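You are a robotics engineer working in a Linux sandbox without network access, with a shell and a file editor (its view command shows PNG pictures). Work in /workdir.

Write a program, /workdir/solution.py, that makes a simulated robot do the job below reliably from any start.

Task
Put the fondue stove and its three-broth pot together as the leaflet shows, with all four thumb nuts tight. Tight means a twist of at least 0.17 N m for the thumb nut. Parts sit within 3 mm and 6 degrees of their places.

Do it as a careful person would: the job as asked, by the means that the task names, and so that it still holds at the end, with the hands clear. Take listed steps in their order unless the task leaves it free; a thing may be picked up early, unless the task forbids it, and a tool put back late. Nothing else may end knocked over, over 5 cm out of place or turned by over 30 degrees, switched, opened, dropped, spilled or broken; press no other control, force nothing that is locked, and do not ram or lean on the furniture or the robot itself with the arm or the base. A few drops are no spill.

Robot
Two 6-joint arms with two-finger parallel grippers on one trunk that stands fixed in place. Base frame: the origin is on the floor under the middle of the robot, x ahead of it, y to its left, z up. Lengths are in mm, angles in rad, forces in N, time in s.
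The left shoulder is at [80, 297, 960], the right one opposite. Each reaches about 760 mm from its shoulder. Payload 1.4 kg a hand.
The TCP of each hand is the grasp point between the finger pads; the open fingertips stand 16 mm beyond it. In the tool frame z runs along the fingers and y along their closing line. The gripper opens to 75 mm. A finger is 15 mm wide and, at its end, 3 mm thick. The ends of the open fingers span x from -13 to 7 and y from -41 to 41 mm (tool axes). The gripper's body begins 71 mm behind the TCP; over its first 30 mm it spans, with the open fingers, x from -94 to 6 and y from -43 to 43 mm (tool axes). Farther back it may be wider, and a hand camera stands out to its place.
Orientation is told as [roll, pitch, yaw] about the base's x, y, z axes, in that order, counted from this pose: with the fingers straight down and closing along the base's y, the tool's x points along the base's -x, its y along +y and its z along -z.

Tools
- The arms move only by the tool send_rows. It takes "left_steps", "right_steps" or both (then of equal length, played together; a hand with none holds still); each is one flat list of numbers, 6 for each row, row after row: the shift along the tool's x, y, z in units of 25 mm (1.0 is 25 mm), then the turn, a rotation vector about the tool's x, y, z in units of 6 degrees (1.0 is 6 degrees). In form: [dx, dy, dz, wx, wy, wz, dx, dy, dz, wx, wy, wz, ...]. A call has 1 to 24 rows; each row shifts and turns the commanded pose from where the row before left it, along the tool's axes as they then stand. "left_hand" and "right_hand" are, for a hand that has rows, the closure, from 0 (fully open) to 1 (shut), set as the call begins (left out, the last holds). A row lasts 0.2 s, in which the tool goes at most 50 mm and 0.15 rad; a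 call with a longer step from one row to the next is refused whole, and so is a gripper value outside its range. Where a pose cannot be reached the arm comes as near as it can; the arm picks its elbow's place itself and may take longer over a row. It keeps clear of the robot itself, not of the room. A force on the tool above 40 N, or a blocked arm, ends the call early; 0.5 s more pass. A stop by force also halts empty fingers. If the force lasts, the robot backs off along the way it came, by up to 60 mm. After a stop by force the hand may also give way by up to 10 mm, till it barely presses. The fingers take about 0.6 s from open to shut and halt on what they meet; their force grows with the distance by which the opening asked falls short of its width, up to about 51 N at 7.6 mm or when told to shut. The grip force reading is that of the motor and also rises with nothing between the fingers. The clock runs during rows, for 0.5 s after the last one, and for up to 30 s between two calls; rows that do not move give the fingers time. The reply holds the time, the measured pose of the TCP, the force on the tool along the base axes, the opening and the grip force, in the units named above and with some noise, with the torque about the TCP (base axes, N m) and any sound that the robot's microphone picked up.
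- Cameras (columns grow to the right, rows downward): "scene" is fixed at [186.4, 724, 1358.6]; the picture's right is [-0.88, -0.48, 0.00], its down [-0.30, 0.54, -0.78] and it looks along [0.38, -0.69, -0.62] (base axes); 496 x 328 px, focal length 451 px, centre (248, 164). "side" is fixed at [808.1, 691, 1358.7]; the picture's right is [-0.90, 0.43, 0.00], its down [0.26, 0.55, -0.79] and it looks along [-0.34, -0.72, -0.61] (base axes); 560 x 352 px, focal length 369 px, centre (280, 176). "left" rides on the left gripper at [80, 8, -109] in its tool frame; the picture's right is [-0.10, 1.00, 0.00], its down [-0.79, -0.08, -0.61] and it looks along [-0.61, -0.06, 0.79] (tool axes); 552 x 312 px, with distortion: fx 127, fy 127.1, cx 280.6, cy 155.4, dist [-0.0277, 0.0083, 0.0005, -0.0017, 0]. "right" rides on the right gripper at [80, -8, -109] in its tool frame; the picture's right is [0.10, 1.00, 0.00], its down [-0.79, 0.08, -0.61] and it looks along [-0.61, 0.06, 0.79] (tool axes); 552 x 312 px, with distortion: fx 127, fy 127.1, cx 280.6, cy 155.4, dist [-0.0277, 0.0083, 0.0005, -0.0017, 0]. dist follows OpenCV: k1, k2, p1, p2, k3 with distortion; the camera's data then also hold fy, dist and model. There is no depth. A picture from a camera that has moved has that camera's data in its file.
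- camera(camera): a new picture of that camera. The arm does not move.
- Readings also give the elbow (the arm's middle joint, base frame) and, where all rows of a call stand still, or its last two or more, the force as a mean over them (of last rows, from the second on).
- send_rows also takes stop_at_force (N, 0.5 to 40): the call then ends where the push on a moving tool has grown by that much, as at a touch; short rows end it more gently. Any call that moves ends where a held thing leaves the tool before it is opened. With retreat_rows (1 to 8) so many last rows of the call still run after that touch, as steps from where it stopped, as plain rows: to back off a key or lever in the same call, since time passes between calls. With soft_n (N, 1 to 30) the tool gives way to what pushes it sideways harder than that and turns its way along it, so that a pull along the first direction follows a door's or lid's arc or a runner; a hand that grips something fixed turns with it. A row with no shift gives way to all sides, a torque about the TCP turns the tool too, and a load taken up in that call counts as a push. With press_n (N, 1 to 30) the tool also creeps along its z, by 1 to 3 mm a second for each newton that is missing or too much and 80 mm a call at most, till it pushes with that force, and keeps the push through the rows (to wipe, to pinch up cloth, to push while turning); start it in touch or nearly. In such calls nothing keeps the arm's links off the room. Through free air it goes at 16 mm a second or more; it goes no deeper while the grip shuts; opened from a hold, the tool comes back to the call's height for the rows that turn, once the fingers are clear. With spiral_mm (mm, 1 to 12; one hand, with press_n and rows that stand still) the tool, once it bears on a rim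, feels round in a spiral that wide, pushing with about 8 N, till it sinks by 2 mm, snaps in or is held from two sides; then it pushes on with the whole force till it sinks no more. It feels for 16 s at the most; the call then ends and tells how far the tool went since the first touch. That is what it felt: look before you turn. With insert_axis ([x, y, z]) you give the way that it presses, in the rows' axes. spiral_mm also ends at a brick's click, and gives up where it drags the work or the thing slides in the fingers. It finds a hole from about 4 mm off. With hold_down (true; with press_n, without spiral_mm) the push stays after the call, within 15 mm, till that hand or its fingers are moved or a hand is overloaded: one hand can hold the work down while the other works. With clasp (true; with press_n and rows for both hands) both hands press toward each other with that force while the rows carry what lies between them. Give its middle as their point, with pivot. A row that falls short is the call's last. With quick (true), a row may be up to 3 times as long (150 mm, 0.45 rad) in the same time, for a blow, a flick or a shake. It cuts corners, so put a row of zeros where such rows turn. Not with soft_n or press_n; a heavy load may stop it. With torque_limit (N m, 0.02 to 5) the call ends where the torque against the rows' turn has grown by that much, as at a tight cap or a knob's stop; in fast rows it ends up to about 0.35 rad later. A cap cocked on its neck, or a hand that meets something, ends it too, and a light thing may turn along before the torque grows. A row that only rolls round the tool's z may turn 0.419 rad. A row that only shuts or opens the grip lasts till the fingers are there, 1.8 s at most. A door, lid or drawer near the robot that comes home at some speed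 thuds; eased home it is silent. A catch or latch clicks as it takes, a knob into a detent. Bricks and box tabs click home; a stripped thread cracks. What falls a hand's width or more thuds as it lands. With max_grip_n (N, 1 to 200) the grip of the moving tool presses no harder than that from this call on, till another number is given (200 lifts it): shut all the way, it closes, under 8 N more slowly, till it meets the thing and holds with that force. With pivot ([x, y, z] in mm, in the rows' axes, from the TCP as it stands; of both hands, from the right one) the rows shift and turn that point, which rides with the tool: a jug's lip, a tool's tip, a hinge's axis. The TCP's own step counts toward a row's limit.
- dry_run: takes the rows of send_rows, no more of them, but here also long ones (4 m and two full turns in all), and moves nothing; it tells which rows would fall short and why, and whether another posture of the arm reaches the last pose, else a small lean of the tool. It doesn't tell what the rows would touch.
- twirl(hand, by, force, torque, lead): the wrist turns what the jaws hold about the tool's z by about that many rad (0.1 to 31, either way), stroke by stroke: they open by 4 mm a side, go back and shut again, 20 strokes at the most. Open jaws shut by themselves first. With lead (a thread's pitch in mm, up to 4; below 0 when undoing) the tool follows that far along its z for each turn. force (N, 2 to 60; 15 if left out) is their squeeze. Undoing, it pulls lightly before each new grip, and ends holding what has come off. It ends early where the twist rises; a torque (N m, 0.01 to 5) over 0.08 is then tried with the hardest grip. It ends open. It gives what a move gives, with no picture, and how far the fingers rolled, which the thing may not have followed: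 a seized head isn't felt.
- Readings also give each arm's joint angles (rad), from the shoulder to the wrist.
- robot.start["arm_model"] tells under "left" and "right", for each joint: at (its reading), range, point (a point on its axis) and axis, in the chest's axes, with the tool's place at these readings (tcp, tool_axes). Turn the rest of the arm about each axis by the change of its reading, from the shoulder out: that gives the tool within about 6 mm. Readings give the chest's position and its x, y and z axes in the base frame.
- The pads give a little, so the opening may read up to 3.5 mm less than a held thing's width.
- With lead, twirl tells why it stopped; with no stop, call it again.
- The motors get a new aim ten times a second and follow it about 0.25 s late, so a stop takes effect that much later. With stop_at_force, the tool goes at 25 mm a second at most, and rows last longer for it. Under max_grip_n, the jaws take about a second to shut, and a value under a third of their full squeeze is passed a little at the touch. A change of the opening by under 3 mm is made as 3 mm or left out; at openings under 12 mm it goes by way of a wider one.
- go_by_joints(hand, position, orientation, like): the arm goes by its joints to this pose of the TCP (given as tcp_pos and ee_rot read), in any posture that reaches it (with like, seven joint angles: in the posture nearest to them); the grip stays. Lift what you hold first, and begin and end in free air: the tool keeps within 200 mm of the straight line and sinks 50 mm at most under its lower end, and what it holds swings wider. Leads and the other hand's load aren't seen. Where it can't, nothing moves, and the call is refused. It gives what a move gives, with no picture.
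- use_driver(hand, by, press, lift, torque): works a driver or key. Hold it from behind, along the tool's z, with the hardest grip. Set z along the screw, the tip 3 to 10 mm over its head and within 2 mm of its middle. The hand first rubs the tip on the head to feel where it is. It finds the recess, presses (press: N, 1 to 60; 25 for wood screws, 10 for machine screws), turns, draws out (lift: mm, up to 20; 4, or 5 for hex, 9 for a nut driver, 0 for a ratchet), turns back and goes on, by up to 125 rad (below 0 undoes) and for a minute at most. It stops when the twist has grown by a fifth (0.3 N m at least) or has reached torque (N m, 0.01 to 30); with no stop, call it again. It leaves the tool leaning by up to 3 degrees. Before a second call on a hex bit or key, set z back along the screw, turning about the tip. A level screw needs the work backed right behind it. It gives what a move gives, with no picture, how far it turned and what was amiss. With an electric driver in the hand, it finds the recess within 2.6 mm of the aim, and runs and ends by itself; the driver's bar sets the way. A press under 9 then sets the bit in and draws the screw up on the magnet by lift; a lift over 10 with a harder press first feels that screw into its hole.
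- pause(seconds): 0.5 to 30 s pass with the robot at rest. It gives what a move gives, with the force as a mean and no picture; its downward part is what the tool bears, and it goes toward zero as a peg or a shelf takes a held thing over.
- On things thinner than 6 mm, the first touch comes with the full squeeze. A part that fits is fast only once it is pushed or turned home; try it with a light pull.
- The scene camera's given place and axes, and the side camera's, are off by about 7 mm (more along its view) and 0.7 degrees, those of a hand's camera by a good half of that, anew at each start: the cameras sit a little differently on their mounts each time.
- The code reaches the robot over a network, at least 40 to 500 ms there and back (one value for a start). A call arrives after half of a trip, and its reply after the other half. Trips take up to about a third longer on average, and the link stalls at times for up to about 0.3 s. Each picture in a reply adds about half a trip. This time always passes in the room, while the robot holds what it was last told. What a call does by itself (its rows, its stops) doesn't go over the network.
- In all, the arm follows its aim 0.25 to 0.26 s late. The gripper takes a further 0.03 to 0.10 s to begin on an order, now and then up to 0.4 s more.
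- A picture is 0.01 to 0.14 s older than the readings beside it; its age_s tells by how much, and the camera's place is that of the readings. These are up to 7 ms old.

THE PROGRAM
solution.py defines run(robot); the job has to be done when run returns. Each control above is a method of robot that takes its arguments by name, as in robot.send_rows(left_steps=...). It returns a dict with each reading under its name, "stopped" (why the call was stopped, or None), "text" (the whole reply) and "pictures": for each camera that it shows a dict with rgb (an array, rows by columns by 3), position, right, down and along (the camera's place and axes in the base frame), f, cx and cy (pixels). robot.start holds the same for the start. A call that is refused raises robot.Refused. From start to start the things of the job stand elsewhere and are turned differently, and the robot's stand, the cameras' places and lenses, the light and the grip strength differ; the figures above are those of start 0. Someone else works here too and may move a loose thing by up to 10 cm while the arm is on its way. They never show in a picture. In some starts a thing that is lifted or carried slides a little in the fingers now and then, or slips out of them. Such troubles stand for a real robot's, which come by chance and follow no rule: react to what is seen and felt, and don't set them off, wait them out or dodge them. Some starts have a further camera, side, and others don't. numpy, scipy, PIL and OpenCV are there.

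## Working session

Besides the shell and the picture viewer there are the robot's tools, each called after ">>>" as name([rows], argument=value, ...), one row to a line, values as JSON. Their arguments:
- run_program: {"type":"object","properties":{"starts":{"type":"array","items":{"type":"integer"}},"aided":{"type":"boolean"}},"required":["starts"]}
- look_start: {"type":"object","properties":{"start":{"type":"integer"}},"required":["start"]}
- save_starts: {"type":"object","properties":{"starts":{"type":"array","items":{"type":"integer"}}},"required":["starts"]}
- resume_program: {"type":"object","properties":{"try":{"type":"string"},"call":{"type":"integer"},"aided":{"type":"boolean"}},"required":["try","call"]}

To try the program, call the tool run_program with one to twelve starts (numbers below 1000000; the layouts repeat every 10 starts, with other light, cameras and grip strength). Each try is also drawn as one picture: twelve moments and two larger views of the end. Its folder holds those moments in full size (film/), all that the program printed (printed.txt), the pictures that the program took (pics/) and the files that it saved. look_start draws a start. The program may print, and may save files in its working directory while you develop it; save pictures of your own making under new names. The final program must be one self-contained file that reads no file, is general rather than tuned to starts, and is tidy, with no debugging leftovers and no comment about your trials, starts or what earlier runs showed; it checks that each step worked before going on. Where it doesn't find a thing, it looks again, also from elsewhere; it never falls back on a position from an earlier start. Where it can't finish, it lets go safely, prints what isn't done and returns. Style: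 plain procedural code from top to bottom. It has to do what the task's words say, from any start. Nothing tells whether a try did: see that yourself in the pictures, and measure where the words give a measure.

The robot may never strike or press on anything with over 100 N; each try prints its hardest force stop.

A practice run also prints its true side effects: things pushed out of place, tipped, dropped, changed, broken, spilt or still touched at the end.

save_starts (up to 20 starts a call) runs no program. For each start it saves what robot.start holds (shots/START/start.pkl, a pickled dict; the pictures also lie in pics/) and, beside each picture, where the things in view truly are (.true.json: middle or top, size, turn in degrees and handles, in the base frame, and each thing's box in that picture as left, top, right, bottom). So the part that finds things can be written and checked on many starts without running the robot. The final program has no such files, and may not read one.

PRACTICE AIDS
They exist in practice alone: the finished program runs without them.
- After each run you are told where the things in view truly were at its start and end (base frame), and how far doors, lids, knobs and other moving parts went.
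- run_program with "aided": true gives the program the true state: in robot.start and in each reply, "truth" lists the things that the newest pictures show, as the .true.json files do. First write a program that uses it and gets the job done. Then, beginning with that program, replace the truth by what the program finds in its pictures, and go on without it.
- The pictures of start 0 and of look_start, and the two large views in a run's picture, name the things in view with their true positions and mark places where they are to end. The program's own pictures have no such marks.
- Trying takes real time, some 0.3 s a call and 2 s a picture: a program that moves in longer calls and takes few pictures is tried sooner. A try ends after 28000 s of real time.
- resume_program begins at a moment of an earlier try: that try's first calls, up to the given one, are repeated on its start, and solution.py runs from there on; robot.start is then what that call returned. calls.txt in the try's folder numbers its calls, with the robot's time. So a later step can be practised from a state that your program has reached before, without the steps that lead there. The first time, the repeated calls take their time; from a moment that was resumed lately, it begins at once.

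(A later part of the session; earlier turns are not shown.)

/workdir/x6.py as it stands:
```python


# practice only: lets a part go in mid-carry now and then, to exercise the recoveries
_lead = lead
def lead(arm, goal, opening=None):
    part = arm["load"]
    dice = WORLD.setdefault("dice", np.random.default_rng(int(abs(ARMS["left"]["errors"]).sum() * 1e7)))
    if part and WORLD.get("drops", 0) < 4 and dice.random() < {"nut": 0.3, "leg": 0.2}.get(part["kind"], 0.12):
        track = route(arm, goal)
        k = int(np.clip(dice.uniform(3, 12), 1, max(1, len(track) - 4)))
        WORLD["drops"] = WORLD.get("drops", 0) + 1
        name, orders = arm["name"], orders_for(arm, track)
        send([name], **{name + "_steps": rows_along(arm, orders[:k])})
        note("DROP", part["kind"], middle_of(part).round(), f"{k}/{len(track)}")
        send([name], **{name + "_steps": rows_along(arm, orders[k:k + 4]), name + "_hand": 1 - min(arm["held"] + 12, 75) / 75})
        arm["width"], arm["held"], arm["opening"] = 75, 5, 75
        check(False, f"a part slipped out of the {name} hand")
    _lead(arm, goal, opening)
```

>>> run_program(starts=[113,114,115,116,117,118,119,120,121,122,125,127], aided=true)

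```text
start 113: the program ran to its end; ended at 2628 s after 1575 calls; force stops 0; side effects: none; picture: runs/025_start113/film.png
truly, at the start (base frame, mm): steel drip dish middle [734.0, 280.0, 750.0], turned 174.0 degrees; black burner cup middle [485.0, -135.0, 754.0], turned -72.0 degrees; blue fuel tin middle [479.0, -19.0, 759.0], turned 108.0 degrees; brass flame cover middle [474.0, 89.0, 749.0], turned 136.0 degrees; snuffer lid middle [426.0, 185.0, 751.0], turned -15.0 degrees; wooden leg middle [507.0, 279.0, 780.0], turned -25.0 degrees; wooden leg middle [556.0, 318.0, 780.0], turned 57.0 degrees; wooden leg middle [636.0, 224.0, 780.0], turned -152.0 degrees; wooden leg middle [547.0, 229.0, 780.0], turned 160.0 degrees; black support ring middle [685.0, 101.0, 745.0], turned -85.0 degrees; red enamel pot middle [714.0, -343.0, 785.0], turned -70.0 degrees; three-way divider middle [510.0, -443.0, 788.0], turned -1.0 degrees; splash guard middle [509.0, -286.0, 751.0], turned -86.0 degrees; thumb nut middle [463.0, 325.0, 746.0], turned 8.0 degrees; thumb nut middle [526.0, 165.0, 746.0], turned 173.0 degrees; thumb nut middle [555.0, 83.0, 746.0], turned -26.0 degrees
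truly, at the end (base frame, mm): steel drip dish middle [610.0, -103.0, 762.0], turned -157.0 degrees; black burner cup middle [611.0, -103.0, 770.0], turned -66.0 degrees; blue fuel tin middle [612.0, -103.0, 779.0], turned 126.0 degrees; brass flame cover middle [612.0, -103.0, 793.0], turned 114.0 degrees; snuffer lid middle [612.0, -103.0, 810.0], turned -56.0 degrees; wooden leg middle [677.0, -36.0, 798.0], turned -96.0 degrees; wooden leg middle [543.0, -36.0, 798.0], turned -17.0 degrees; wooden leg middle [544.0, -170.0, 798.0], turned -159.0 degrees; wooden leg middle [678.0, -169.0, 798.0], turned 84.0 degrees; black support ring middle [611.0, -103.0, 843.0], turned -90.0 degrees; red enamel pot middle [610.0, -103.0, 885.0], turned -90.0 degrees; three-way divider middle [602.0, -89.0, 900.0], turned 30.0 degrees; splash guard middle [610.0, -102.0, 934.0], turned -146.0 degrees; thumb nut middle [678.0, -36.0, 854.0], turned -64.0 degrees; thumb nut middle [544.0, -36.0, 854.0], turned 123.0 degrees; thumb nut middle [678.0, -170.0, 854.0], turned -41.0 degrees
Trouble with the nut: a part slipped out of the right hand
The stove is put together.
DEV calls 1576 pics 303 real 7219 cpu 316

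start 114: the program ran to its end; ended at 1262 s after 631 calls; force stops 0; side effects: none; picture: runs/025_start114/film.png
truly, at the start (base frame, mm): steel drip dish middle [709.0, 278.0, 750.0], turned -140.0 degrees; black burner cup middle [446.0, -154.0, 754.0], turned 151.0 degrees; blue fuel tin middle [418.0, -66.0, 759.0], turned -93.0 degrees; brass flame cover middle [417.0, 43.0, 749.0], turned 143.0 degrees; snuffer lid middle [507.0, 316.0, 751.0], turned -3.0 degrees; wooden leg middle [509.0, 64.0, 780.0], turned 66.0 degrees; wooden leg middle [518.0, 115.0, 780.0], turned -93.0 degrees; wooden leg middle [403.0, 246.0, 780.0], turned -168.0 degrees; wooden leg middle [447.0, 313.0, 780.0], turned -31.0 degrees; black support ring middle [678.0, 98.0, 745.0], turned -81.0 degrees; red enamel pot middle [666.0, -356.0, 785.0], turned 96.0 degrees; three-way divider middle [468.0, -453.0, 788.0], turned 88.0 degrees; splash guard middle [497.0, -296.0, 751.0], turned -89.0 degrees; thumb nut middle [400.0, 332.0, 746.0], turned 149.0 degrees; thumb nut middle [384.0, 149.0, 746.0], turned -81.0 degrees; thumb nut middle [531.0, 165.0, 746.0], turned -5.0 degrees
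truly, at the end (base frame, mm): steel drip dish middle [574.0, -126.0, 762.0], turned -107.0 degrees; black burner cup middle [574.0, -125.0, 770.0], turned -160.0 degrees; blue fuel tin middle [575.0, -125.0, 779.0], turned -119.0 degrees; brass flame cover middle [575.0, -124.0, 793.0], turned 148.0 degrees; snuffer lid middle [575.0, -124.0, 810.0], turned -80.0 degrees; wooden leg middle [661.0, -27.0, 750.0], turned 89.0 degrees; wooden leg middle [643.0, -60.0, 798.0], turned -84.0 degrees; wooden leg middle [639.0, -194.0, 798.0], turned 153.0 degrees; wooden leg middle [508.0, -57.0, 798.0], turned -120.0 degrees; black support ring middle [678.0, 98.0, 745.0], turned -81.0 degrees; red enamel pot middle [666.0, -356.0, 785.0], turned 96.0 degrees; three-way divider middle [468.0, -453.0, 788.0], turned 88.0 degrees; splash guard middle [497.0, -296.0, 751.0], turned -89.0 degrees; thumb nut middle [400.0, 332.0, 746.0], turned 149.0 degrees; thumb nut middle [384.0, 149.0, 746.0], turned -81.0 degrees; thumb nut middle [531.0, 165.0, 746.0], turned -5.0 degrees
Trouble with the dish: a part slipped out of the left hand
Trouble with the dish: the dish has moved
Trouble with the cover: a part slipped out of the right hand
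Trouble with the snuffer: a part slipped out of the left hand
Trouble with the leg: a part slipped out of the right hand
Trouble with the leg: the fingers don't get round the leg
Trouble with the leg: the fingers don't get round the leg
Trouble with the leg: the fingers don't get round the leg
Trouble with the leg: the fingers don't get round the leg
Trouble with the leg: the fingers don't get round the leg
Trouble with the leg: the fingers don't get round the leg
Trouble with the leg: the fingers don't get round the leg
Trouble with the leg: the fingers don't get round the leg
Trouble with the leg: the fingers don't get round the leg
Trouble with the leg: the fingers don't get round the leg
Trouble with the leg: the fingers don't get round the leg
Trouble with the leg: the fingers don't get round the leg
Trouble with the leg: the fingers don't get round the leg
Trouble with the leg: the fingers don't get round the leg
Not done: leg, ring, nut, nut, nut, nut, pot, divider, guard
DEV calls 632 pics 162 real 3730 cpu 1746

start 115: the program ran to its end; ended at 2748 s after 1406 calls; force stops 0; side effects: none; picture: runs/025_start115/film.png
truly, at the start (base frame, mm): steel drip dish middle [635.0, 243.0, 750.0], turned -175.0 degrees; black burner cup middle [442.0, -219.0, 754.0], turned 155.0 degrees; blue fuel tin middle [501.0, 93.0, 759.0], turned 24.0 degrees; brass flame cover middle [504.0, 9.0, 749.0], turned -103.0 degrees; snuffer lid middle [416.0, 78.0, 751.0], turned -92.0 degrees; wooden leg middle [421.0, 154.0, 780.0], turned -40.0 degrees; wooden leg middle [511.0, 230.0, 780.0], turned -72.0 degrees; wooden leg middle [381.0, 212.0, 780.0], turned -160.0 degrees; wooden leg middle [597.0, 160.0, 780.0], turned 16.0 degrees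; black support ring middle [662.0, 46.0, 745.0], turned -90.0 degrees; red enamel pot middle [682.0, -437.0, 785.0], turned 92.0 degrees; three-way divider middle [494.0, -532.0, 788.0], turned -87.0 degrees; splash guard middle [507.0, -364.0, 751.0], turned 4.0 degrees; thumb nut middle [430.0, 223.0, 746.0], turned -164.0 degrees; thumb nut middle [368.0, -152.0, 746.0], turned -163.0 degrees; thumb nut middle [363.0, 2.0, 746.0], turned 66.0 degrees
truly, at the end (base frame, mm): steel drip dish middle [568.0, -166.0, 762.0], turned 125.0 degrees; black burner cup middle [568.0, -166.0, 770.0], turned -134.0 degrees; blue fuel tin middle [569.0, -165.0, 779.0], turned 34.0 degrees; brass flame cover middle [570.0, -165.0, 793.0], turned -124.0 degrees; snuffer lid middle [569.0, -165.0, 810.0], turned -103.0 degrees; wooden leg middle [635.0, -97.0, 798.0], turned -100.0 degrees; wooden leg middle [501.0, -232.0, 798.0], turned 63.0 degrees; wooden leg middle [636.0, -231.0, 798.0], turned 159.0 degrees; wooden leg middle [501.0, -98.0, 798.0], turned -18.0 degrees; black support ring middle [568.0, -165.0, 843.0], turned -90.0 degrees; red enamel pot middle [569.0, -165.0, 885.0], turned 90.0 degrees; three-way divider middle [561.0, -152.0, 900.0], turned 29.0 degrees; splash guard middle [569.0, -164.0, 934.0], turned 18.0 degrees; thumb nut middle [501.0, -98.0, 854.0], turned 106.0 degrees; thumb nut middle [502.0, -232.0, 854.0], turned -165.0 degrees; thumb nut middle [635.0, -98.0, 854.0], turned 45.0 degrees
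Trouble with the leg: the base has moved
Trouble with the leg: a part slipped out of the left hand
Trouble with the nut: a part slipped out of the right hand
Trouble with the nut: a part slipped out of the right hand
Trouble with the nut: a part slipped out of the right hand
Trouble with the nut: the nut doesn't sit in its place
The stove is put together.
DEV calls 1407 pics 327 real 6965 cpu 355

start 116: the program ran to its end; ended at 2375 s after 1241 calls; force stops 0; side effects: none; picture: runs/025_start116/film.png
truly, at the start (base frame, mm): steel drip dish middle [577.0, 315.0, 750.0], turned 117.0 degrees; black burner cup middle [347.0, -124.0, 754.0], turned -80.0 degrees; blue fuel tin middle [325.0, -11.0, 759.0], turned -124.0 degrees; brass flame cover middle [423.0, 300.0, 749.0], turned 11.0 degrees; snuffer lid middle [309.0, 161.0, 751.0], turned -79.0 degrees; wooden leg middle [372.0, 201.0, 780.0], turned 23.0 degrees; wooden leg middle [429.0, 228.0, 780.0], turned -112.0 degrees; wooden leg middle [376.0, 83.0, 780.0], turned 104.0 degrees; wooden leg middle [373.0, 147.0, 780.0], turned 142.0 degrees; black support ring middle [598.0, 145.0, 745.0], turned -88.0 degrees; red enamel pot middle [583.0, -242.0, 785.0], turned -3.0 degrees; three-way divider middle [305.0, -435.0, 788.0], turned 104.0 degrees; splash guard middle [362.0, -246.0, 751.0], turned -90.0 degrees; thumb nut middle [303.0, 356.0, 746.0], turned -45.0 degrees; thumb nut middle [388.0, 367.0, 746.0], turned 45.0 degrees; thumb nut middle [455.0, 178.0, 746.0], turned 86.0 degrees
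truly, at the end (base frame, mm): steel drip dish middle [501.0, -51.0, 762.0], turned 47.0 degrees; black burner cup middle [500.0, -51.0, 770.0], turned -160.0 degrees; blue fuel tin middle [500.0, -50.0, 779.0], turned 148.0 degrees; brass flame cover middle [501.0, -50.0, 793.0], turned 31.0 degrees; snuffer lid middle [502.0, -51.0, 810.0], turned -38.0 degrees; wooden leg middle [435.0, 16.0, 798.0], turned 82.0 degrees; wooden leg middle [568.0, 16.0, 798.0], turned -74.0 degrees; wooden leg middle [434.0, -117.0, 798.0], turned 109.0 degrees; wooden leg middle [568.0, -117.0, 798.0], turned 50.0 degrees; black support ring middle [501.0, -51.0, 843.0], turned -90.0 degrees; red enamel pot middle [500.0, -50.0, 885.0], turned 90.0 degrees; three-way divider middle [516.0, -50.0, 900.0], turned -90.0 degrees; splash guard middle [500.0, -51.0, 934.0], turned 7.0 degrees; thumb nut middle [434.0, -117.0, 854.0], turned -82.0 degrees; thumb nut middle [434.0, 17.0, 854.0], turned 6.0 degrees; thumb nut middle [568.0, -117.0, 854.0], turned 7.0 degrees
Trouble with the snuffer: the snuffer has moved
Trouble with the leg: a part slipped out of the left hand
Trouble with the nut: the nut was not where it had been
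Trouble with the nut: a part slipped out of the right hand
Trouble with the nut: a part slipped out of the left hand
Trouble with the nut: a part slipped out of the left hand
The stove is put together.
DEV calls 1242 pics 291 real 5933 cpu 312

start 117: the program ran to its end; ended at 2729 s after 1515 calls; force stops 0; side effects: none; picture: runs/025_start117/film.png
truly, at the start (base frame, mm): steel drip dish middle [742.0, 328.0, 750.0], turned 112.0 degrees; black burner cup middle [441.0, -103.0, 754.0], turned -94.0 degrees; blue fuel tin middle [531.0, 147.0, 759.0], turned 105.0 degrees; brass flame cover middle [438.0, 32.0, 749.0], turned 7.0 degrees; snuffer lid middle [417.0, 135.0, 751.0], turned -75.0 degrees; wooden leg middle [553.0, 372.0, 780.0], turned 166.0 degrees; wooden leg middle [529.0, 253.0, 780.0], turned -50.0 degrees; wooden leg middle [462.0, 295.0, 780.0], turned -140.0 degrees; wooden leg middle [406.0, 338.0, 780.0], turned 118.0 degrees; black support ring middle [683.0, 143.0, 745.0], turned -96.0 degrees; red enamel pot middle [717.0, -310.0, 785.0], turned -91.0 degrees; three-way divider middle [463.0, -397.0, 788.0], turned -88.0 degrees; splash guard middle [459.0, -232.0, 751.0], turned -85.0 degrees; thumb nut middle [492.0, 366.0, 746.0], turned -151.0 degrees; thumb nut middle [429.0, 232.0, 746.0], turned 4.0 degrees; thumb nut middle [593.0, 327.0, 746.0], turned 103.0 degrees
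truly, at the end (base frame, mm): steel drip dish middle [569.0, -33.0, 762.0], turned 71.0 degrees; black burner cup middle [569.0, -33.0, 770.0], turned -40.0 degrees; blue fuel tin middle [570.0, -33.0, 779.0], turned 92.0 degrees; brass flame cover middle [570.0, -33.0, 793.0], turned 31.0 degrees; wooden leg middle [502.0, -99.0, 798.0], turned 69.0 degrees; wooden leg middle [636.0, -101.0, 798.0], turned -39.0 degrees; wooden leg middle [637.0, 33.0, 798.0], turned 137.0 degrees; wooden leg middle [502.0, 34.0, 798.0], turned 6.0 degrees; black support ring middle [570.0, -33.0, 843.0], turned -91.0 degrees; red enamel pot middle [571.0, -32.0, 885.0], turned -90.0 degrees; three-way divider middle [562.0, -18.0, 900.0], turned 29.0 degrees; splash guard middle [571.0, -32.0, 934.0], turned -89.0 degrees; thumb nut middle [503.0, 34.0, 854.0], turned 152.0 degrees; thumb nut middle [636.0, -100.0, 854.0], turned -35.0 degrees; thumb nut middle [502.0, -100.0, 854.0], turned -17.0 degrees; thumb nut middle [637.0, 34.0, 854.0], turned 16.0 degrees
Trouble with the cover: a part slipped out of the right hand
Trouble with the leg: a part slipped out of the left hand
Trouble with the ring: a part slipped out of the left hand
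Trouble with the nut: the nut was not where it had been
Trouble with the nut: the nut was not where it had been
Trouble with the pot: a part slipped out of the right hand
Trouble with the guard: a part slipped out of the right hand
The stove is put together.
DEV calls 1516 pics 308 real 6700 cpu 348

start 118: the program ran to its end; ended at 669 s after 383 calls; force stops 0; side effects: none; picture: runs/025_start118/film.png
truly, at the start (base frame, mm): steel drip dish middle [787.0, 295.0, 750.0], turned 12.0 degrees; black burner cup middle [428.0, -116.0, 754.0], turned 69.0 degrees; blue fuel tin middle [437.0, -22.0, 759.0], turned 110.0 degrees; brass flame cover middle [431.0, 62.0, 749.0], turned -90.0 degrees; snuffer lid middle [483.0, 282.0, 751.0], turned -47.0 degrees; wooden leg middle [555.0, 271.0, 780.0], turned -43.0 degrees; wooden leg middle [416.0, 304.0, 780.0], turned -163.0 degrees; wooden leg middle [664.0, 292.0, 780.0], turned -82.0 degrees; wooden leg middle [417.0, 189.0, 780.0], turned 123.0 degrees; black support ring middle [708.0, 136.0, 745.0], turned 178.0 degrees; red enamel pot middle [705.0, -261.0, 785.0], turned -89.0 degrees; three-way divider middle [500.0, -401.0, 788.0], turned -62.0 degrees; splash guard middle [471.0, -245.0, 751.0], turned -90.0 degrees; thumb nut middle [512.0, 109.0, 746.0], turned -42.0 degrees; thumb nut middle [606.0, 299.0, 746.0], turned 69.0 degrees; thumb nut middle [411.0, 122.0, 746.0], turned 95.0 degrees
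truly, at the end (base frame, mm): steel drip dish middle [561.0, -41.0, 762.0], turned -15.0 degrees; black burner cup middle [560.0, -40.0, 770.0], turned 55.0 degrees; blue fuel tin middle [561.0, -40.0, 798.0], turned 139.0 degrees; brass flame cover middle [431.0, 62.0, 749.0], turned -90.0 degrees; snuffer lid middle [483.0, 282.0, 751.0], turned -47.0 degrees; wooden leg middle [555.0, 271.0, 780.0], turned -43.0 degrees; wooden leg middle [416.0, 304.0, 780.0], turned -163.0 degrees; wooden leg middle [474.0, 150.0, 780.0], turned -20.0 degrees; wooden leg middle [417.0, 189.0, 780.0], turned 123.0 degrees; black support ring middle [708.0, 136.0, 745.0], turned 178.0 degrees; red enamel pot middle [705.0, -261.0, 785.0], turned -89.0 degrees; three-way divider middle [500.0, -401.0, 788.0], turned -62.0 degrees; splash guard middle [471.0, -245.0, 751.0], turned -90.0 degrees; thumb nut middle [512.0, 109.0, 746.0], turned -42.0 degrees; thumb nut middle [606.0, 299.0, 746.0], turned 69.0 degrees; thumb nut middle [411.0, 122.0, 746.0], turned 95.0 degrees
Trouble with the tin: a part slipped out of the right hand
Trouble with the tin: the tin has moved
Trouble with the tin: the tin was not where it had been
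Trouble with the tin: the tin was not where it had been
Trouble with the tin: the tin was not where it had been
Trouble with the tin: the grip on the tin is not right
Trouble with the tin: the tin doesn't sit in its place
Trouble with the tin: the grip on the tin is not right
Trouble with the tin: the grip on the tin is not right
Trouble with the tin: the grip on the tin is not right
Trouble with the tin: the tin was not where it had been
Trouble with the tin: the grip on the tin is not right
Trouble with the tin: the grip on the tin is not right
Trouble with the tin: the tin was not where it had been
Not done: tin, cover, snuffer, leg, leg, leg, leg, ring, nut, nut, nut, nut, pot, divider, guard
DEV calls 384 pics 110 real 1304 cpu 220

start 119: the program ran to its end; ended at 2085 s after 1266 calls; force stops 0; side effects: none; picture: runs/025_start119/film.png
truly, at the start (base frame, mm): steel drip dish middle [515.0, 261.0, 750.0], turned -164.0 degrees; black burner cup middle [307.0, -159.0, 754.0], turned -10.0 degrees; blue fuel tin middle [342.0, -75.0, 759.0], turned -82.0 degrees; brass flame cover middle [293.0, 15.0, 749.0], turned 154.0 degrees; snuffer lid middle [338.0, 107.0, 751.0], turned -111.0 degrees; wooden leg middle [345.0, 232.0, 780.0], turned -97.0 degrees; wooden leg middle [656.0, 265.0, 780.0], turned -107.0 degrees; wooden leg middle [678.0, 219.0, 780.0], turned -113.0 degrees; wooden leg middle [280.0, 321.0, 780.0], turned 148.0 degrees; black support ring middle [536.0, 98.0, 745.0], turned -97.0 degrees; red enamel pot middle [612.0, -405.0, 785.0], turned -85.0 degrees; three-way divider middle [355.0, -451.0, 788.0], turned -107.0 degrees; splash guard middle [337.0, -289.0, 751.0], turned -88.0 degrees; thumb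 nut middle [403.0, 133.0, 746.0], turned -153.0 degrees; thumb nut middle [338.0, 299.0, 746.0], turned 158.0 degrees; thumb nut middle [400.0, 41.0, 746.0], turned 27.0 degrees
truly, at the end (base frame, mm): steel drip dish middle [499.0, -99.0, 762.0], turned 165.0 degrees; black burner cup middle [499.0, -99.0, 770.0], turned -98.0 degrees; blue fuel tin middle [500.0, -99.0, 779.0], turned -51.0 degrees; brass flame cover middle [500.0, -99.0, 793.0], turned 114.0 degrees; snuffer lid middle [500.0, -100.0, 810.0], turned -154.0 degrees; wooden leg middle [566.0, -32.0, 798.0], turned -137.0 degrees; wooden leg middle [432.0, -33.0, 798.0], turned -87.0 degrees; wooden leg middle [433.0, -167.0, 798.0], turned -164.0 degrees; wooden leg middle [567.0, -166.0, 798.0], turned 107.0 degrees; black support ring middle [499.0, -100.0, 843.0], turned -90.0 degrees; red enamel pot middle [500.0, -99.0, 885.0], turned -90.0 degrees; three-way divider middle [492.0, -85.0, 900.0], turned 31.0 degrees; splash guard middle [500.0, -98.0, 934.0], turned -126.0 degrees; thumb nut middle [566.0, -32.0, 854.0], turned 171.0 degrees; thumb nut middle [433.0, -167.0, 854.0], turned 65.0 degrees; thumb nut middle [567.0, -166.0, 854.0], turned -34.0 degrees
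Trouble with the tin: a part slipped out of the right hand
Trouble with the tin: a part slipped out of the right hand
Trouble with the snuffer: a part slipped out of the right hand
Trouble with the nut: a part slipped out of the left hand
The stove is put together.
DEV calls 1267 pics 290 real 5120 cpu 256

start 120: the program ran to its end; ended at 2635 s after 1420 calls; force stops 0; side effects: none; picture: runs/025_start120/film.png
truly, at the start (base frame, mm): steel drip dish middle [661.0, 322.0, 750.0], turned 44.0 degrees; black burner cup middle [381.0, -110.0, 754.0], turned -90.0 degrees; blue fuel tin middle [309.0, -24.0, 759.0], turned 147.0 degrees; brass flame cover middle [391.0, 14.0, 749.0], turned -92.0 degrees; snuffer lid middle [375.0, 148.0, 751.0], turned -119.0 degrees; wooden leg middle [472.0, 276.0, 780.0], turned 106.0 degrees; wooden leg middle [423.0, 356.0, 780.0], turned -14.0 degrees; wooden leg middle [390.0, -49.0, 780.0], turned -88.0 degrees; wooden leg middle [362.0, 268.0, 780.0], turned 123.0 degrees; black support ring middle [637.0, 149.0, 745.0], turned 84.0 degrees; red enamel pot middle [590.0, -267.0, 785.0], turned -89.0 degrees; three-way divider middle [410.0, -416.0, 788.0], turned -95.0 degrees; splash guard middle [407.0, -236.0, 751.0], turned -97.0 degrees; thumb nut middle [424.0, 223.0, 746.0], turned -33.0 degrees; thumb nut middle [450.0, 79.0, 746.0], turned -178.0 degrees; thumb nut middle [490.0, 128.0, 746.0], turned 77.0 degrees
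truly, at the end (base frame, mm): steel drip dish middle [550.0, -49.0, 762.0], turned -46.0 degrees; black burner cup middle [549.0, -50.0, 770.0], turned 153.0 degrees; blue fuel tin middle [549.0, -50.0, 779.0], turned 58.0 degrees; brass flame cover middle [550.0, -50.0, 793.0], turned -82.0 degrees; snuffer lid middle [551.0, -50.0, 810.0], turned -180.0 degrees; wooden leg middle [617.0, 18.0, 798.0], turned 16.0 degrees; wooden leg middle [483.0, 19.0, 798.0], turned -111.0 degrees; wooden leg middle [482.0, -115.0, 798.0], turned 153.0 degrees; wooden leg middle [617.0, -116.0, 798.0], turned 98.0 degrees; black support ring middle [550.0, -48.0, 843.0], turned 90.0 degrees; red enamel pot middle [551.0, -48.0, 885.0], turned -94.0 degrees; three-way divider middle [543.0, -35.0, 900.0], turned 29.0 degrees; splash guard middle [550.0, -48.0, 934.0], turned -149.0 degrees; thumb nut middle [483.0, -115.0, 854.0], turned -175.0 degrees; thumb nut middle [617.0, 19.0, 854.0], turned -179.0 degrees; thumb nut middle [483.0, 19.0, 854.0], turned 30.0 degrees
Trouble with the cup: a part slipped out of the right hand
Trouble with the leg: a part slipped out of the right hand
Trouble with the leg: a part slipped out of the left hand
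The stove is put together.
DEV calls 1421 pics 295 real 6781 cpu 356

start 121: the program ran to its end; ended at 2526 s after 1546 calls; force stops 0; side effects: none; picture: runs/025_start121/film.png
truly, at the start (base frame, mm): steel drip dish middle [706.0, 379.0, 750.0], turned -95.0 degrees; black burner cup middle [435.0, -58.0, 754.0], turned -85.0 degrees; blue fuel tin middle [414.0, 35.0, 759.0], turned -111.0 degrees; brass flame cover middle [425.0, 131.0, 749.0], turned -98.0 degrees; snuffer lid middle [535.0, 259.0, 751.0], turned 82.0 degrees; wooden leg middle [459.0, 360.0, 780.0], turned -118.0 degrees; wooden leg middle [506.0, 407.0, 780.0], turned 105.0 degrees; wooden leg middle [516.0, 141.0, 780.0], turned -1.0 degrees; wooden leg middle [475.0, 202.0, 780.0], turned -37.0 degrees; black support ring middle [686.0, 198.0, 745.0], turned -79.0 degrees; red enamel pot middle [641.0, -247.0, 785.0], turned -90.0 degrees; three-way divider middle [398.0, -353.0, 788.0], turned 18.0 degrees; splash guard middle [449.0, -195.0, 751.0], turned -94.0 degrees; thumb nut middle [390.0, 435.0, 746.0], turned -101.0 degrees; thumb nut middle [506.0, 353.0, 746.0], turned 13.0 degrees; thumb nut middle [577.0, 326.0, 746.0], turned 120.0 degrees
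truly, at the end (base frame, mm): steel drip dish middle [562.0, -4.0, 762.0], turned -151.0 degrees; black burner cup middle [562.0, -5.0, 770.0], turned -124.0 degrees; blue fuel tin middle [563.0, -5.0, 779.0], turned -128.0 degrees; brass flame cover middle [564.0, -5.0, 793.0], turned -50.0 degrees; snuffer lid middle [564.0, -5.0, 810.0], turned 73.0 degrees; wooden leg middle [494.0, 61.0, 798.0], turned 174.0 degrees; wooden leg middle [496.0, -73.0, 798.0], turned -93.0 degrees; wooden leg middle [630.0, -71.0, 798.0], turned -1.0 degrees; wooden leg middle [628.0, 64.0, 798.0], turned -78.0 degrees; black support ring middle [563.0, -5.0, 843.0], turned -89.0 degrees; red enamel pot middle [564.0, -5.0, 885.0], turned -86.0 degrees; three-way divider middle [555.0, -19.0, 900.0], turned 151.0 degrees; splash guard middle [563.0, -5.0, 934.0], turned -151.0 degrees; thumb nut middle [497.0, -73.0, 854.0], turned 26.0 degrees; thumb nut middle [631.0, -70.0, 854.0], turned -105.0 degrees; thumb nut middle [628.0, 64.0, 854.0], turned 95.0 degrees
Trouble with the cover: a part slipped out of the left hand
Trouble with the leg: a part slipped out of the left hand
Trouble with the leg: a part slipped out of the left hand
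Trouble with the leg: a part slipped out of the left hand
Trouble with the leg: a part slipped out of the left hand
Trouble with the ring: a part slipped out of the left hand
Trouble with the nut: a part slipped out of the left hand
Trouble with the nut: the nut doesn't sit in its place
The stove is put together.
DEV calls 1547 pics 357 real 6482 cpu 441

start 122: the program ran to its end; ended at 3033 s after 1739 calls; force stops 0; side effects: none; picture: runs/025_start122/film.png
truly, at the start (base frame, mm): steel drip dish middle [714.0, 367.0, 750.0], turned -32.0 degrees; black burner cup middle [495.0, 14.0, 754.0], turned 86.0 degrees; blue fuel tin middle [414.0, -11.0, 759.0], turned 9.0 degrees; brass flame cover middle [481.0, 112.0, 749.0], turned -90.0 degrees; snuffer lid middle [443.0, 187.0, 751.0], turned 104.0 degrees; wooden leg middle [567.0, 223.0, 780.0], turned 97.0 degrees; wooden leg middle [418.0, 120.0, 780.0], turned -118.0 degrees; wooden leg middle [582.0, 383.0, 780.0], turned -51.0 degrees; wooden leg middle [534.0, 327.0, 780.0], turned 111.0 degrees; black support ring middle [699.0, 201.0, 745.0], turned -90.0 degrees; red enamel pot middle [755.0, -246.0, 785.0], turned -83.0 degrees; three-way divider middle [588.0, -380.0, 788.0], turned 109.0 degrees; splash guard middle [546.0, -207.0, 751.0], turned -100.0 degrees; thumb nut middle [495.0, 426.0, 746.0], turned -32.0 degrees; thumb nut middle [438.0, 300.0, 746.0], turned -87.0 degrees; thumb nut middle [499.0, 279.0, 746.0], turned -75.0 degrees
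truly, at the end (base frame, mm): steel drip dish middle [620.0, -10.0, 762.0], turned -99.0 degrees; black burner cup middle [620.0, -9.0, 770.0], turned 46.0 degrees; blue fuel tin middle [621.0, -9.0, 779.0], turned -10.0 degrees; brass flame cover middle [621.0, -8.0, 793.0], turned -129.0 degrees; snuffer lid middle [621.0, -7.0, 810.0], turned 128.0 degrees; wooden leg middle [688.0, 55.0, 798.0], turned 44.0 degrees; wooden leg middle [686.0, -79.0, 798.0], turned 169.0 degrees; wooden leg middle [552.0, -77.0, 798.0], turned -130.0 degrees; wooden leg middle [554.0, 57.0, 798.0], turned 37.0 degrees; black support ring middle [620.0, -12.0, 843.0], turned -91.0 degrees; red enamel pot middle [621.0, -11.0, 885.0], turned -88.0 degrees; three-way divider middle [611.0, -25.0, 900.0], turned 149.0 degrees; splash guard middle [622.0, -10.0, 934.0], turned -53.0 degrees; thumb nut middle [687.0, -79.0, 854.0], turned -89.0 degrees; thumb nut middle [553.0, -77.0, 854.0], turned -127.0 degrees; thumb nut middle [554.0, 57.0, 854.0], turned -146.0 degrees
Trouble with the nut: a part slipped out of the left hand
Trouble with the nut: the nut was not where it had been
Trouble with the nut: a part slipped out of the right hand
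Trouble with the nut: a part slipped out of the right hand
Trouble with the nut: a part slipped out of the left hand
The stove is put together.
DEV calls 1740 pics 322 real 7932 cpu 327

start 125: the program ran to its end; ended at 2334 s after 1394 calls; force stops 0; side effects: none; picture: runs/025_start125/film.png
truly, at the start (base frame, mm): steel drip dish middle [635.0, 243.0, 750.0], turned -175.0 degrees; black burner cup middle [442.0, -219.0, 754.0], turned 155.0 degrees; blue fuel tin middle [501.0, 93.0, 759.0], turned 24.0 degrees; brass flame cover middle [504.0, 9.0, 749.0], turned -103.0 degrees; snuffer lid middle [416.0, 78.0, 751.0], turned -92.0 degrees; wooden leg middle [421.0, 154.0, 780.0], turned -40.0 degrees; wooden leg middle [511.0, 230.0, 780.0], turned -72.0 degrees; wooden leg middle [381.0, 212.0, 780.0], turned -160.0 degrees; wooden leg middle [597.0, 160.0, 780.0], turned 16.0 degrees; black support ring middle [662.0, 46.0, 745.0], turned -90.0 degrees; red enamel pot middle [682.0, -437.0, 785.0], turned 92.0 degrees; three-way divider middle [494.0, -532.0, 788.0], turned -87.0 degrees; splash guard middle [507.0, -364.0, 751.0], turned 4.0 degrees; thumb nut middle [430.0, 223.0, 746.0], turned -164.0 degrees; thumb nut middle [368.0, -152.0, 746.0], turned -163.0 degrees; thumb nut middle [363.0, 2.0, 746.0], turned 66.0 degrees
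truly, at the end (base frame, mm): steel drip dish middle [570.0, -169.0, 762.0], turned -160.0 degrees; black burner cup middle [571.0, -170.0, 770.0], turned 135.0 degrees; blue fuel tin middle [571.0, -169.0, 779.0], turned 37.0 degrees; brass flame cover middle [571.0, -169.0, 793.0], turned -113.0 degrees; wooden leg middle [636.0, -101.0, 798.0], turned -69.0 degrees; wooden leg middle [503.0, -103.0, 798.0], turned -149.0 degrees; wooden leg middle [638.0, -235.0, 798.0], turned 161.0 degrees; wooden leg middle [505.0, -237.0, 798.0], turned 14.0 degrees; black support ring middle [570.0, -169.0, 843.0], turned -89.0 degrees; red enamel pot middle [571.0, -168.0, 885.0], turned 91.0 degrees; three-way divider middle [561.0, -155.0, 900.0], turned 31.0 degrees; splash guard middle [570.0, -168.0, 934.0], turned 12.0 degrees; thumb nut middle [505.0, -237.0, 854.0], turned 163.0 degrees; thumb nut middle [639.0, -234.0, 854.0], turned 86.0 degrees; thumb nut middle [636.0, -100.0, 854.0], turned 38.0 degrees; thumb nut middle [502.0, -103.0, 854.0], turned -133.0 degrees
Trouble with the nut: a part slipped out of the right hand
Trouble with the nut: the nut doesn't sit in its place
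Trouble with the nut: a part slipped out of the right hand
Trouble with the nut: a part slipped out of the right hand
The stove is put together.
DEV calls 1395 pics 307 real 5883 cpu 278

start 127: the program ran to its end; ended at 2511 s after 1468 calls; force stops 0; side effects: none; picture: runs/025_start127/film.png
truly, at the start (base frame, mm): steel drip dish middle [742.0, 328.0, 750.0], turned 112.0 degrees; black burner cup middle [441.0, -103.0, 754.0], turned -94.0 degrees; blue fuel tin middle [531.0, 147.0, 759.0], turned 105.0 degrees; brass flame cover middle [438.0, 33.0, 749.0], turned 7.0 degrees; snuffer lid middle [417.0, 135.0, 751.0], turned -75.0 degrees; wooden leg middle [553.0, 372.0, 780.0], turned 166.0 degrees; wooden leg middle [529.0, 253.0, 780.0], turned -50.0 degrees; wooden leg middle [462.0, 295.0, 780.0], turned -140.0 degrees; wooden leg middle [406.0, 339.0, 780.0], turned 118.0 degrees; black support ring middle [683.0, 143.0, 745.0], turned -96.0 degrees; red enamel pot middle [717.0, -310.0, 785.0], turned -91.0 degrees; three-way divider middle [463.0, -397.0, 788.0], turned -88.0 degrees; splash guard middle [459.0, -232.0, 751.0], turned -85.0 degrees; thumb nut middle [492.0, 367.0, 746.0], turned -151.0 degrees; thumb nut middle [429.0, 232.0, 746.0], turned 4.0 degrees; thumb nut middle [593.0, 327.0, 746.0], turned 103.0 degrees
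truly, at the end (base frame, mm): steel drip dish middle [568.0, -31.0, 762.0], turned 73.0 degrees; black burner cup middle [568.0, -31.0, 770.0], turned -73.0 degrees; blue fuel tin middle [568.0, -31.0, 779.0], turned 98.0 degrees; brass flame cover middle [569.0, -30.0, 793.0], turned 37.0 degrees; snuffer lid middle [569.0, -30.0, 810.0], turned -126.0 degrees; wooden leg middle [503.0, -98.0, 798.0], turned 85.0 degrees; wooden leg middle [636.0, -97.0, 798.0], turned -13.0 degrees; wooden leg middle [636.0, 38.0, 798.0], turned 144.0 degrees; wooden leg middle [501.0, 36.0, 798.0], turned 8.0 degrees; black support ring middle [569.0, -30.0, 843.0], turned -89.0 degrees; red enamel pot middle [569.0, -30.0, 885.0], turned -92.0 degrees; three-way divider middle [560.0, -17.0, 900.0], turned 30.0 degrees; splash guard middle [570.0, -30.0, 934.0], turned -152.0 degrees; thumb nut middle [501.0, 36.0, 854.0], turned 101.0 degrees; thumb nut middle [637.0, -96.0, 854.0], turned -84.0 degrees; thumb nut middle [503.0, -98.0, 854.0], turned 24.0 degrees
Trouble with the leg: a part slipped out of the right hand
Trouble with the ring: a part slipped out of the left hand
Trouble with the nut: the nut was not where it had been
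Trouble with the nut: the grip on the nut is not right
Trouble with the nut: a part slipped out of the left hand
The stove is put together.
DEV calls 1469 pics 295 real 6565 cpu 322
```

```bash
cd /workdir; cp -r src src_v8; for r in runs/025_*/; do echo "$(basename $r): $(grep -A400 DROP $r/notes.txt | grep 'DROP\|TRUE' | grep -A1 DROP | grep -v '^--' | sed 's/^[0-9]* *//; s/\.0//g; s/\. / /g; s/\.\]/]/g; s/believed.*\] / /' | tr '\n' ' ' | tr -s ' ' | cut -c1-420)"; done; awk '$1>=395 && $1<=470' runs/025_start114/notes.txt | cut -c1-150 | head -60
```

```text
025_start113: DROP nut [459 -23 794] 8/25 TRUE ([453, -30, 746], 0) 0 True 10 
025_start114: DROP dish [513 222 805] 11/15 TRUE ([516, 209, 763], 0) 1 True 0.64 DROP cover [415 -7 789] 3/17 TRUE ([414, -17, 749], 0) 0 True 0.98 DROP leg [606 -8 916] 9/13 TRUE ([661, -27, 750], 90) 90 True 0.93 
025_start115: DROP leg [499 75 814] 8/20 TRUE ([501, 34, 750], 90) 90 True 0.95 DROP nut [505 19 797] 8/20 TRUE ([511, 22, 746], 0) 0 True 10 DROP nut [398 -247 782] 6/27 TRUE ([410, -242, 746], 0) 0 True 10 DROP nut [495 -299 820] 8/21 TRUE ([507, -293, 821], 1) 0 True 0.96 
025_start116: DROP leg [482 65 877] 7/14 TRUE ([484, 64, 780], 0) 0 True 0.83 DROP nut [352 87 782] 6/22 TRUE ([455, 178, 746], 0) 0 True 10 DROP nut [307 316 781] 3/35 TRUE ([314, 314, 746], 0) 0 True 10 DROP nut [320 261 781] 4/32 TRUE ([329, 261, 746], 0) 0 True 10 
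025_start117: DROP leg [501 155 814] 8/20 TRUE ([508, 160, 780], 0) 0 True 0.86 DROP ring [629 162 807] 3/19 TRUE ([634, 167, 745], 0) 0 True 0.98 DROP pot [661 -268 856] 4/20 TRUE ([650, -270, 785], 0) 0 True 0.83 DROP guard [458 -222 879] 5/20 TRUE ([475, -219, 751], 0) 0 True 0.66 
025_start118: DROP tin [505 -32 833] 4/8 TRUE ([425, -36, 765], 90) 1 False 0.85 
025_start119: DROP tin [427 -89 831] 8/16 TRUE ([423, -84, 777], 0) 1 True 0.98 DROP tin [488 -100 835] 10/14 TRUE ([478, -101, 803], 0) 0 True 0.85 DROP snuffer [330 -14 789] 6/18 TRUE ([327, -9, 751], 0) 0 True 10 DROP nut [372 175 781] 8/32 TRUE ([370, 178, 746], 0) 0 True 0.96 
025_start120: DROP cup [418 -94 865] 5/19 TRUE ([410, -79, 754], 0) 0 True 0.85 DROP leg [385 156 822] 6/30 TRUE ([387, 156, 780], 0) 0 True 0.88 DROP leg [486 321 814] 4/29 TRUE ([486, 325, 780], 0) 0 True 10 
025_start121: DROP leg [439 276 815] 5/19 TRUE ([447, 267, 780], 0) 0 True 0.98 DROP leg [429 377 814] 4/25 TRUE ([438, 369, 780], 0) 0 True 0.94 DROP leg [378 293 817] 6/28 TRUE ([429, 322, 750], 90) 90 True 0.97 DROP leg [415 257 809] 11/25 TRUE ([400, 205, 750], 90) 90 True 10 
025_start122: DROP nut [606 180 804] 4/14 TRUE ([499, 279, 746], 0) 0 True 10 DROP nut [630 -44 894] 6/10 TRUE ([601, -144, 753], 90) 90 True 0.91 DROP nut [627 -40 894] 6/10 TRUE ([629, -147, 746], 0) 0 True 10 DROP nut [467 28 838] 5/12 TRUE ([473, 24, 746], 0) 0 True 0.89 
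025_start125: DROP nut [377 -225 782] 4/29 TRUE ([385, -217, 746], 0) 0 True 10 DROP nut [455 -234 900] 8/12 TRUE ([466, -210, 746], 0) 0 True 0.80 
025_start127: DROP leg [532 76 876] 10/22 TRUE ([538, 81, 780], 0) 0 True 0.93 DROP ring [548 172 848] 8/21 TRUE ([557, 179, 745], 0) 0 True 0.96 DROP nut [488 225 781] 7/20 TRUE ([492, 235, 746], 0) 0 True 10 
396   regain base 0.82 0.71
396  left leg 0.98/82 [-0. 0.1 0.4 0. -0.3 -0.2] base 0.70/75 [577.6 -111.9 0.2]
396 fit leg [644.8 -178.7 758.] right cost 1.4 tilt 60 
398  hover leg 1.00/58 [0.3 0.3 0.]
400  hover leg 1.00/56 [-0.1 0. 0.]
401  at [-1.2 -0.9 -0.4 -0.1 0.1 -0.]
402  width 20.7 55.8
403  shut leg 1.00/49 [0.9 0.4 0.2 0.1 0.2 0.3]
405  lifted leg 0.91/31 [0.8 0.4 0.2 0.1 0.1 0.3] 20.7 [0.2, -0.1, -2.8]
408  over leg 0.96/46 base 0.80/56 [1.1 1.2 132.1 1.3 0.3 -0.7]
411   above leg 0.97/48 [0.2 -0.2 9.3 0.1 -0.1 0.2]
420   sunk leg 0.97/48 [2.8 1.2 -1. -0.1 -0. -0.2]
421  probe leg 0.92/49 [2.8 0.8 -1. -0.1 0.3 -0.]
422 STOP stopped in row 2 (right hand): it sank and bears again, or is held from two sides; the commanded pose is now the measured one
422   felt leg 0.92/49 [1.4 0. -47.9 -0.4 0.3 -0.4]
423  spiral leg 1.00/50 [0.3 -0.1 -49.4 -0.5 0.9 -0.3] base 0.91/92 [577.6 -112.6 0.2]
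426   lower leg 0.95/53 [0.4 -0. -84.5 -0.3 0. -0.2] [-0.4, 0.2, 0.9]
428   lower leg 0.98/50 [0.3 -0.2 -91.8 -0.2 0. -0.2] [-0.5, -0.2, 1.5]
432  left leg 0.97/86 [0.1 -0.1 0.6 -0.2 0. -0.1] base 0.89/76 [578.1 -112. 0.3]
432 fit leg [510.7 -45.5 758.] left cost 0.9 tilt 50 
435  hover leg 0.91/83 [0. 0.2 -0.]
437  hover leg 0.90/80 [-0.1 -0.1 -0.]
438  at [0.9 0.2 0.4 0.1 0. -0.3]
439  width 20.7 56.5
440  shut leg 0.93/52 [-0.9 -0. -0.6 -0.1 0.1 0.3]
442  lifted leg 0.89/52 [-0.8 0. -0.6 -0.1 -0. 0.3] 20.4 [0.1, 0.9, -0.9]
445  over leg 0.91/41 base 0.80/155 [-5.1 0.6 117.9 -0.1 0.8 0.8]
447   above leg 0.98/46 [0.7 -0.4 10.3 -0.3 -0.5 -0.2]
459   sunk leg 0.98/46 [-0.2 0.7 -9.7 0.9 1. -0.3]
460  probe leg 0.90/44 [-1.1 -0.4 -10.1 0.7 1. -0.4]
462   lower leg 0.94/51 [-0.9 -0.4 -45.2 0.2 0.4 -0.1] [0.1, -0.1, 2.3]
464   lower leg 0.98/46 [0. 0. -88.4 -0.3 -0.4 -0.] [-0.9, 0.1, 1.7]
465   lower leg 0.98/46 [-0.2 0.6 -92.2 0. 0.1 0.1] [-3.2, 2.8, 1.4]
469  left leg 0.96/75 [-0.9 -0.2 0.6 -0.3 -0. 0.1] base 0.79/166 [578.6 -112.5 0.2]
469 park leg [450.8 69. 740.] left cost 9.5 tilt 40 slant -40
```

```bash
cd /workdir && grep -n DROP runs/025_start118/notes.txt; awk '$1>=195 && $1<=300' runs/025_start118/notes.txt | grep -v "regain\| at " | cut -c1-160 | head -60
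```

```text
86:204 DROP tin [505. -32. 833.] 4/8
196  hover tin 0.89/93 [1.5 0.3 -0.]
198  hover tin 0.94/97 [0.3 -0.1 -0.]
200  width 48.3 52.9
201  shut tin 0.85/82 [0.1 0.3 -0.2 0.3 0.1 -0.]
203  lifted tin 0.85/81 [-0. 0.3 -0.4 0.2 -1.2 0.1] 48.3 [-0.6, -0.4, -1.8]
204 STOP stopped in row 4 (right hand): the held thing left the tool; the commanded pose is now the measured one
204 DROP tin [505. -32. 833.] 4/8
206 TROUBLE a part slipped out of the right hand 
213    finds tin 0.29 [426. -28. 759.] 0; 0.15 [562. -47. 779.] 0; 0.16 [704.  99. 766.] 21;
213   find near tin 0.29 [0. 0.] lean 1
213    TRUE ([425.0, -36.0, 765.0], 90) believed [566. -39. 825.] 1 False 0.85
219    finds tin 0.42 [431. -39. 759.] 0; 0.15 [569. -51. 779.] 0;
219   search [('tin', np.float64(0.42), [431.0, -39.0, 759.0])]
219 fit tin [566.2 -43. 760.] right cost 2.9 tilt 40 
221  hover tin 0.37/89 [3.3 6.3 13.8]
221 TROUBLE the tin has moved 
224 fit tin [566.1 -43. 760.] right cost 2.9 tilt 40 
226  hover tin 0.16/96 [-0.1 0.1 0.]
231    finds tin 0.39 [437. -38. 759.] 0; 0.12 [570. -43. 779.] 0; 0.37 [437. -36. 759.] 8;
231   find near tin 0.39 [0. 0.] lean 0
231    TRUE ([425.0, -36.0, 765.0], 90) believed [435. -32. 759.] 0 False 0.16
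231 TROUBLE the tin was not where it had been 
237    finds tin 0.43 [431. -39. 759.] 0; 0.16 [570. -36. 779.] 0;
237   search [('tin', np.float64(0.43), [431.0, -39.0, 759.0])]
237 fit tin [566.3 -42.9 760.] right cost 3.2 tilt 35 
240  hover tin 0.37/86 [-5. 10.2 0.5]
242  hover tin 0.27/93 [-0.1 -0.1 0.]
247    finds tin 0.34 [432. -37. 759.] 0; 0.14 [563. -42. 779.] 0; 0.30 [434. -36. 761.] 8;
247   find near tin 0.34 [0. 0.] lean 0
247    TRUE ([425.0, -36.0, 765.0], 90) believed [426. -29. 759.] 0 False 0.27
247 TROUBLE the tin was not where it had been 
253    finds tin 0.42 [431. -40. 759.] 0; 0.15 [575. -50. 779.] 0;
253   search [('tin', np.float64(0.42), [431.0, -40.0, 759.0])]
253 fit tin [566.7 -43. 760.] right cost 3.6 tilt 40 
255  hover tin 0.46/83 [3. 15.8 -7.5]
257  hover tin 0.17/94 [-0. -0.2 -0.]
262    finds tin 0.37 [437. -32. 759.] 0; 0.15 [559. -48. 779.] 0; 0.25 [441.   7. 754.] 0;
262   find near tin 0.37 [0. 0.] lean 0
262    TRUE ([425.0, -36.0, 765.0], 90) believed [434. -24. 759.] 0 False 0.17
262 TROUBLE the tin was not where it had been 
268    finds tin 0.42 [431. -39. 759.] 0; 0.15 [573. -43. 779.] 0;
268   search [('tin', np.float64(0.42), [431.0, -39.0, 759.0])]
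268 fit tin [566.7 -42.8 760.] left cost 3.8 tilt 45 
271  hover tin 0.47/89 [3.9 -13.8 2.1]
273  hover tin 0.47/94 [1.3 -0.1 0.]
275  width 37.6 53.7
275 TROUBLE the grip on the tin is not right 
278 fit tin [566.7 -42.8 760.] right cost 3.3 tilt 40 
281  hover tin 0.48/94 [3.2 19.1 7.4]
283  hover tin 0.45/94 [0.5 -0.2 -0.]
286  width 49.0 53.0
287  shut tin 0.39/81 [-3.5 0.3 0.7 0.1 -0.2 0.2]
289  lifted tin 0.51/82 [-3.8 0.3 0.5 0.3 -0.2 0.1] 49.0 [-0.5, -0.4, -2.8]
291  over tin 0.52/88 base 0.76/224 [-0.3 4.2 42.6 0.5 0.5 0.2]
293   above tin 0.54/88 [0.1 0.7 9.8 0.1 0.3 0.2]
```

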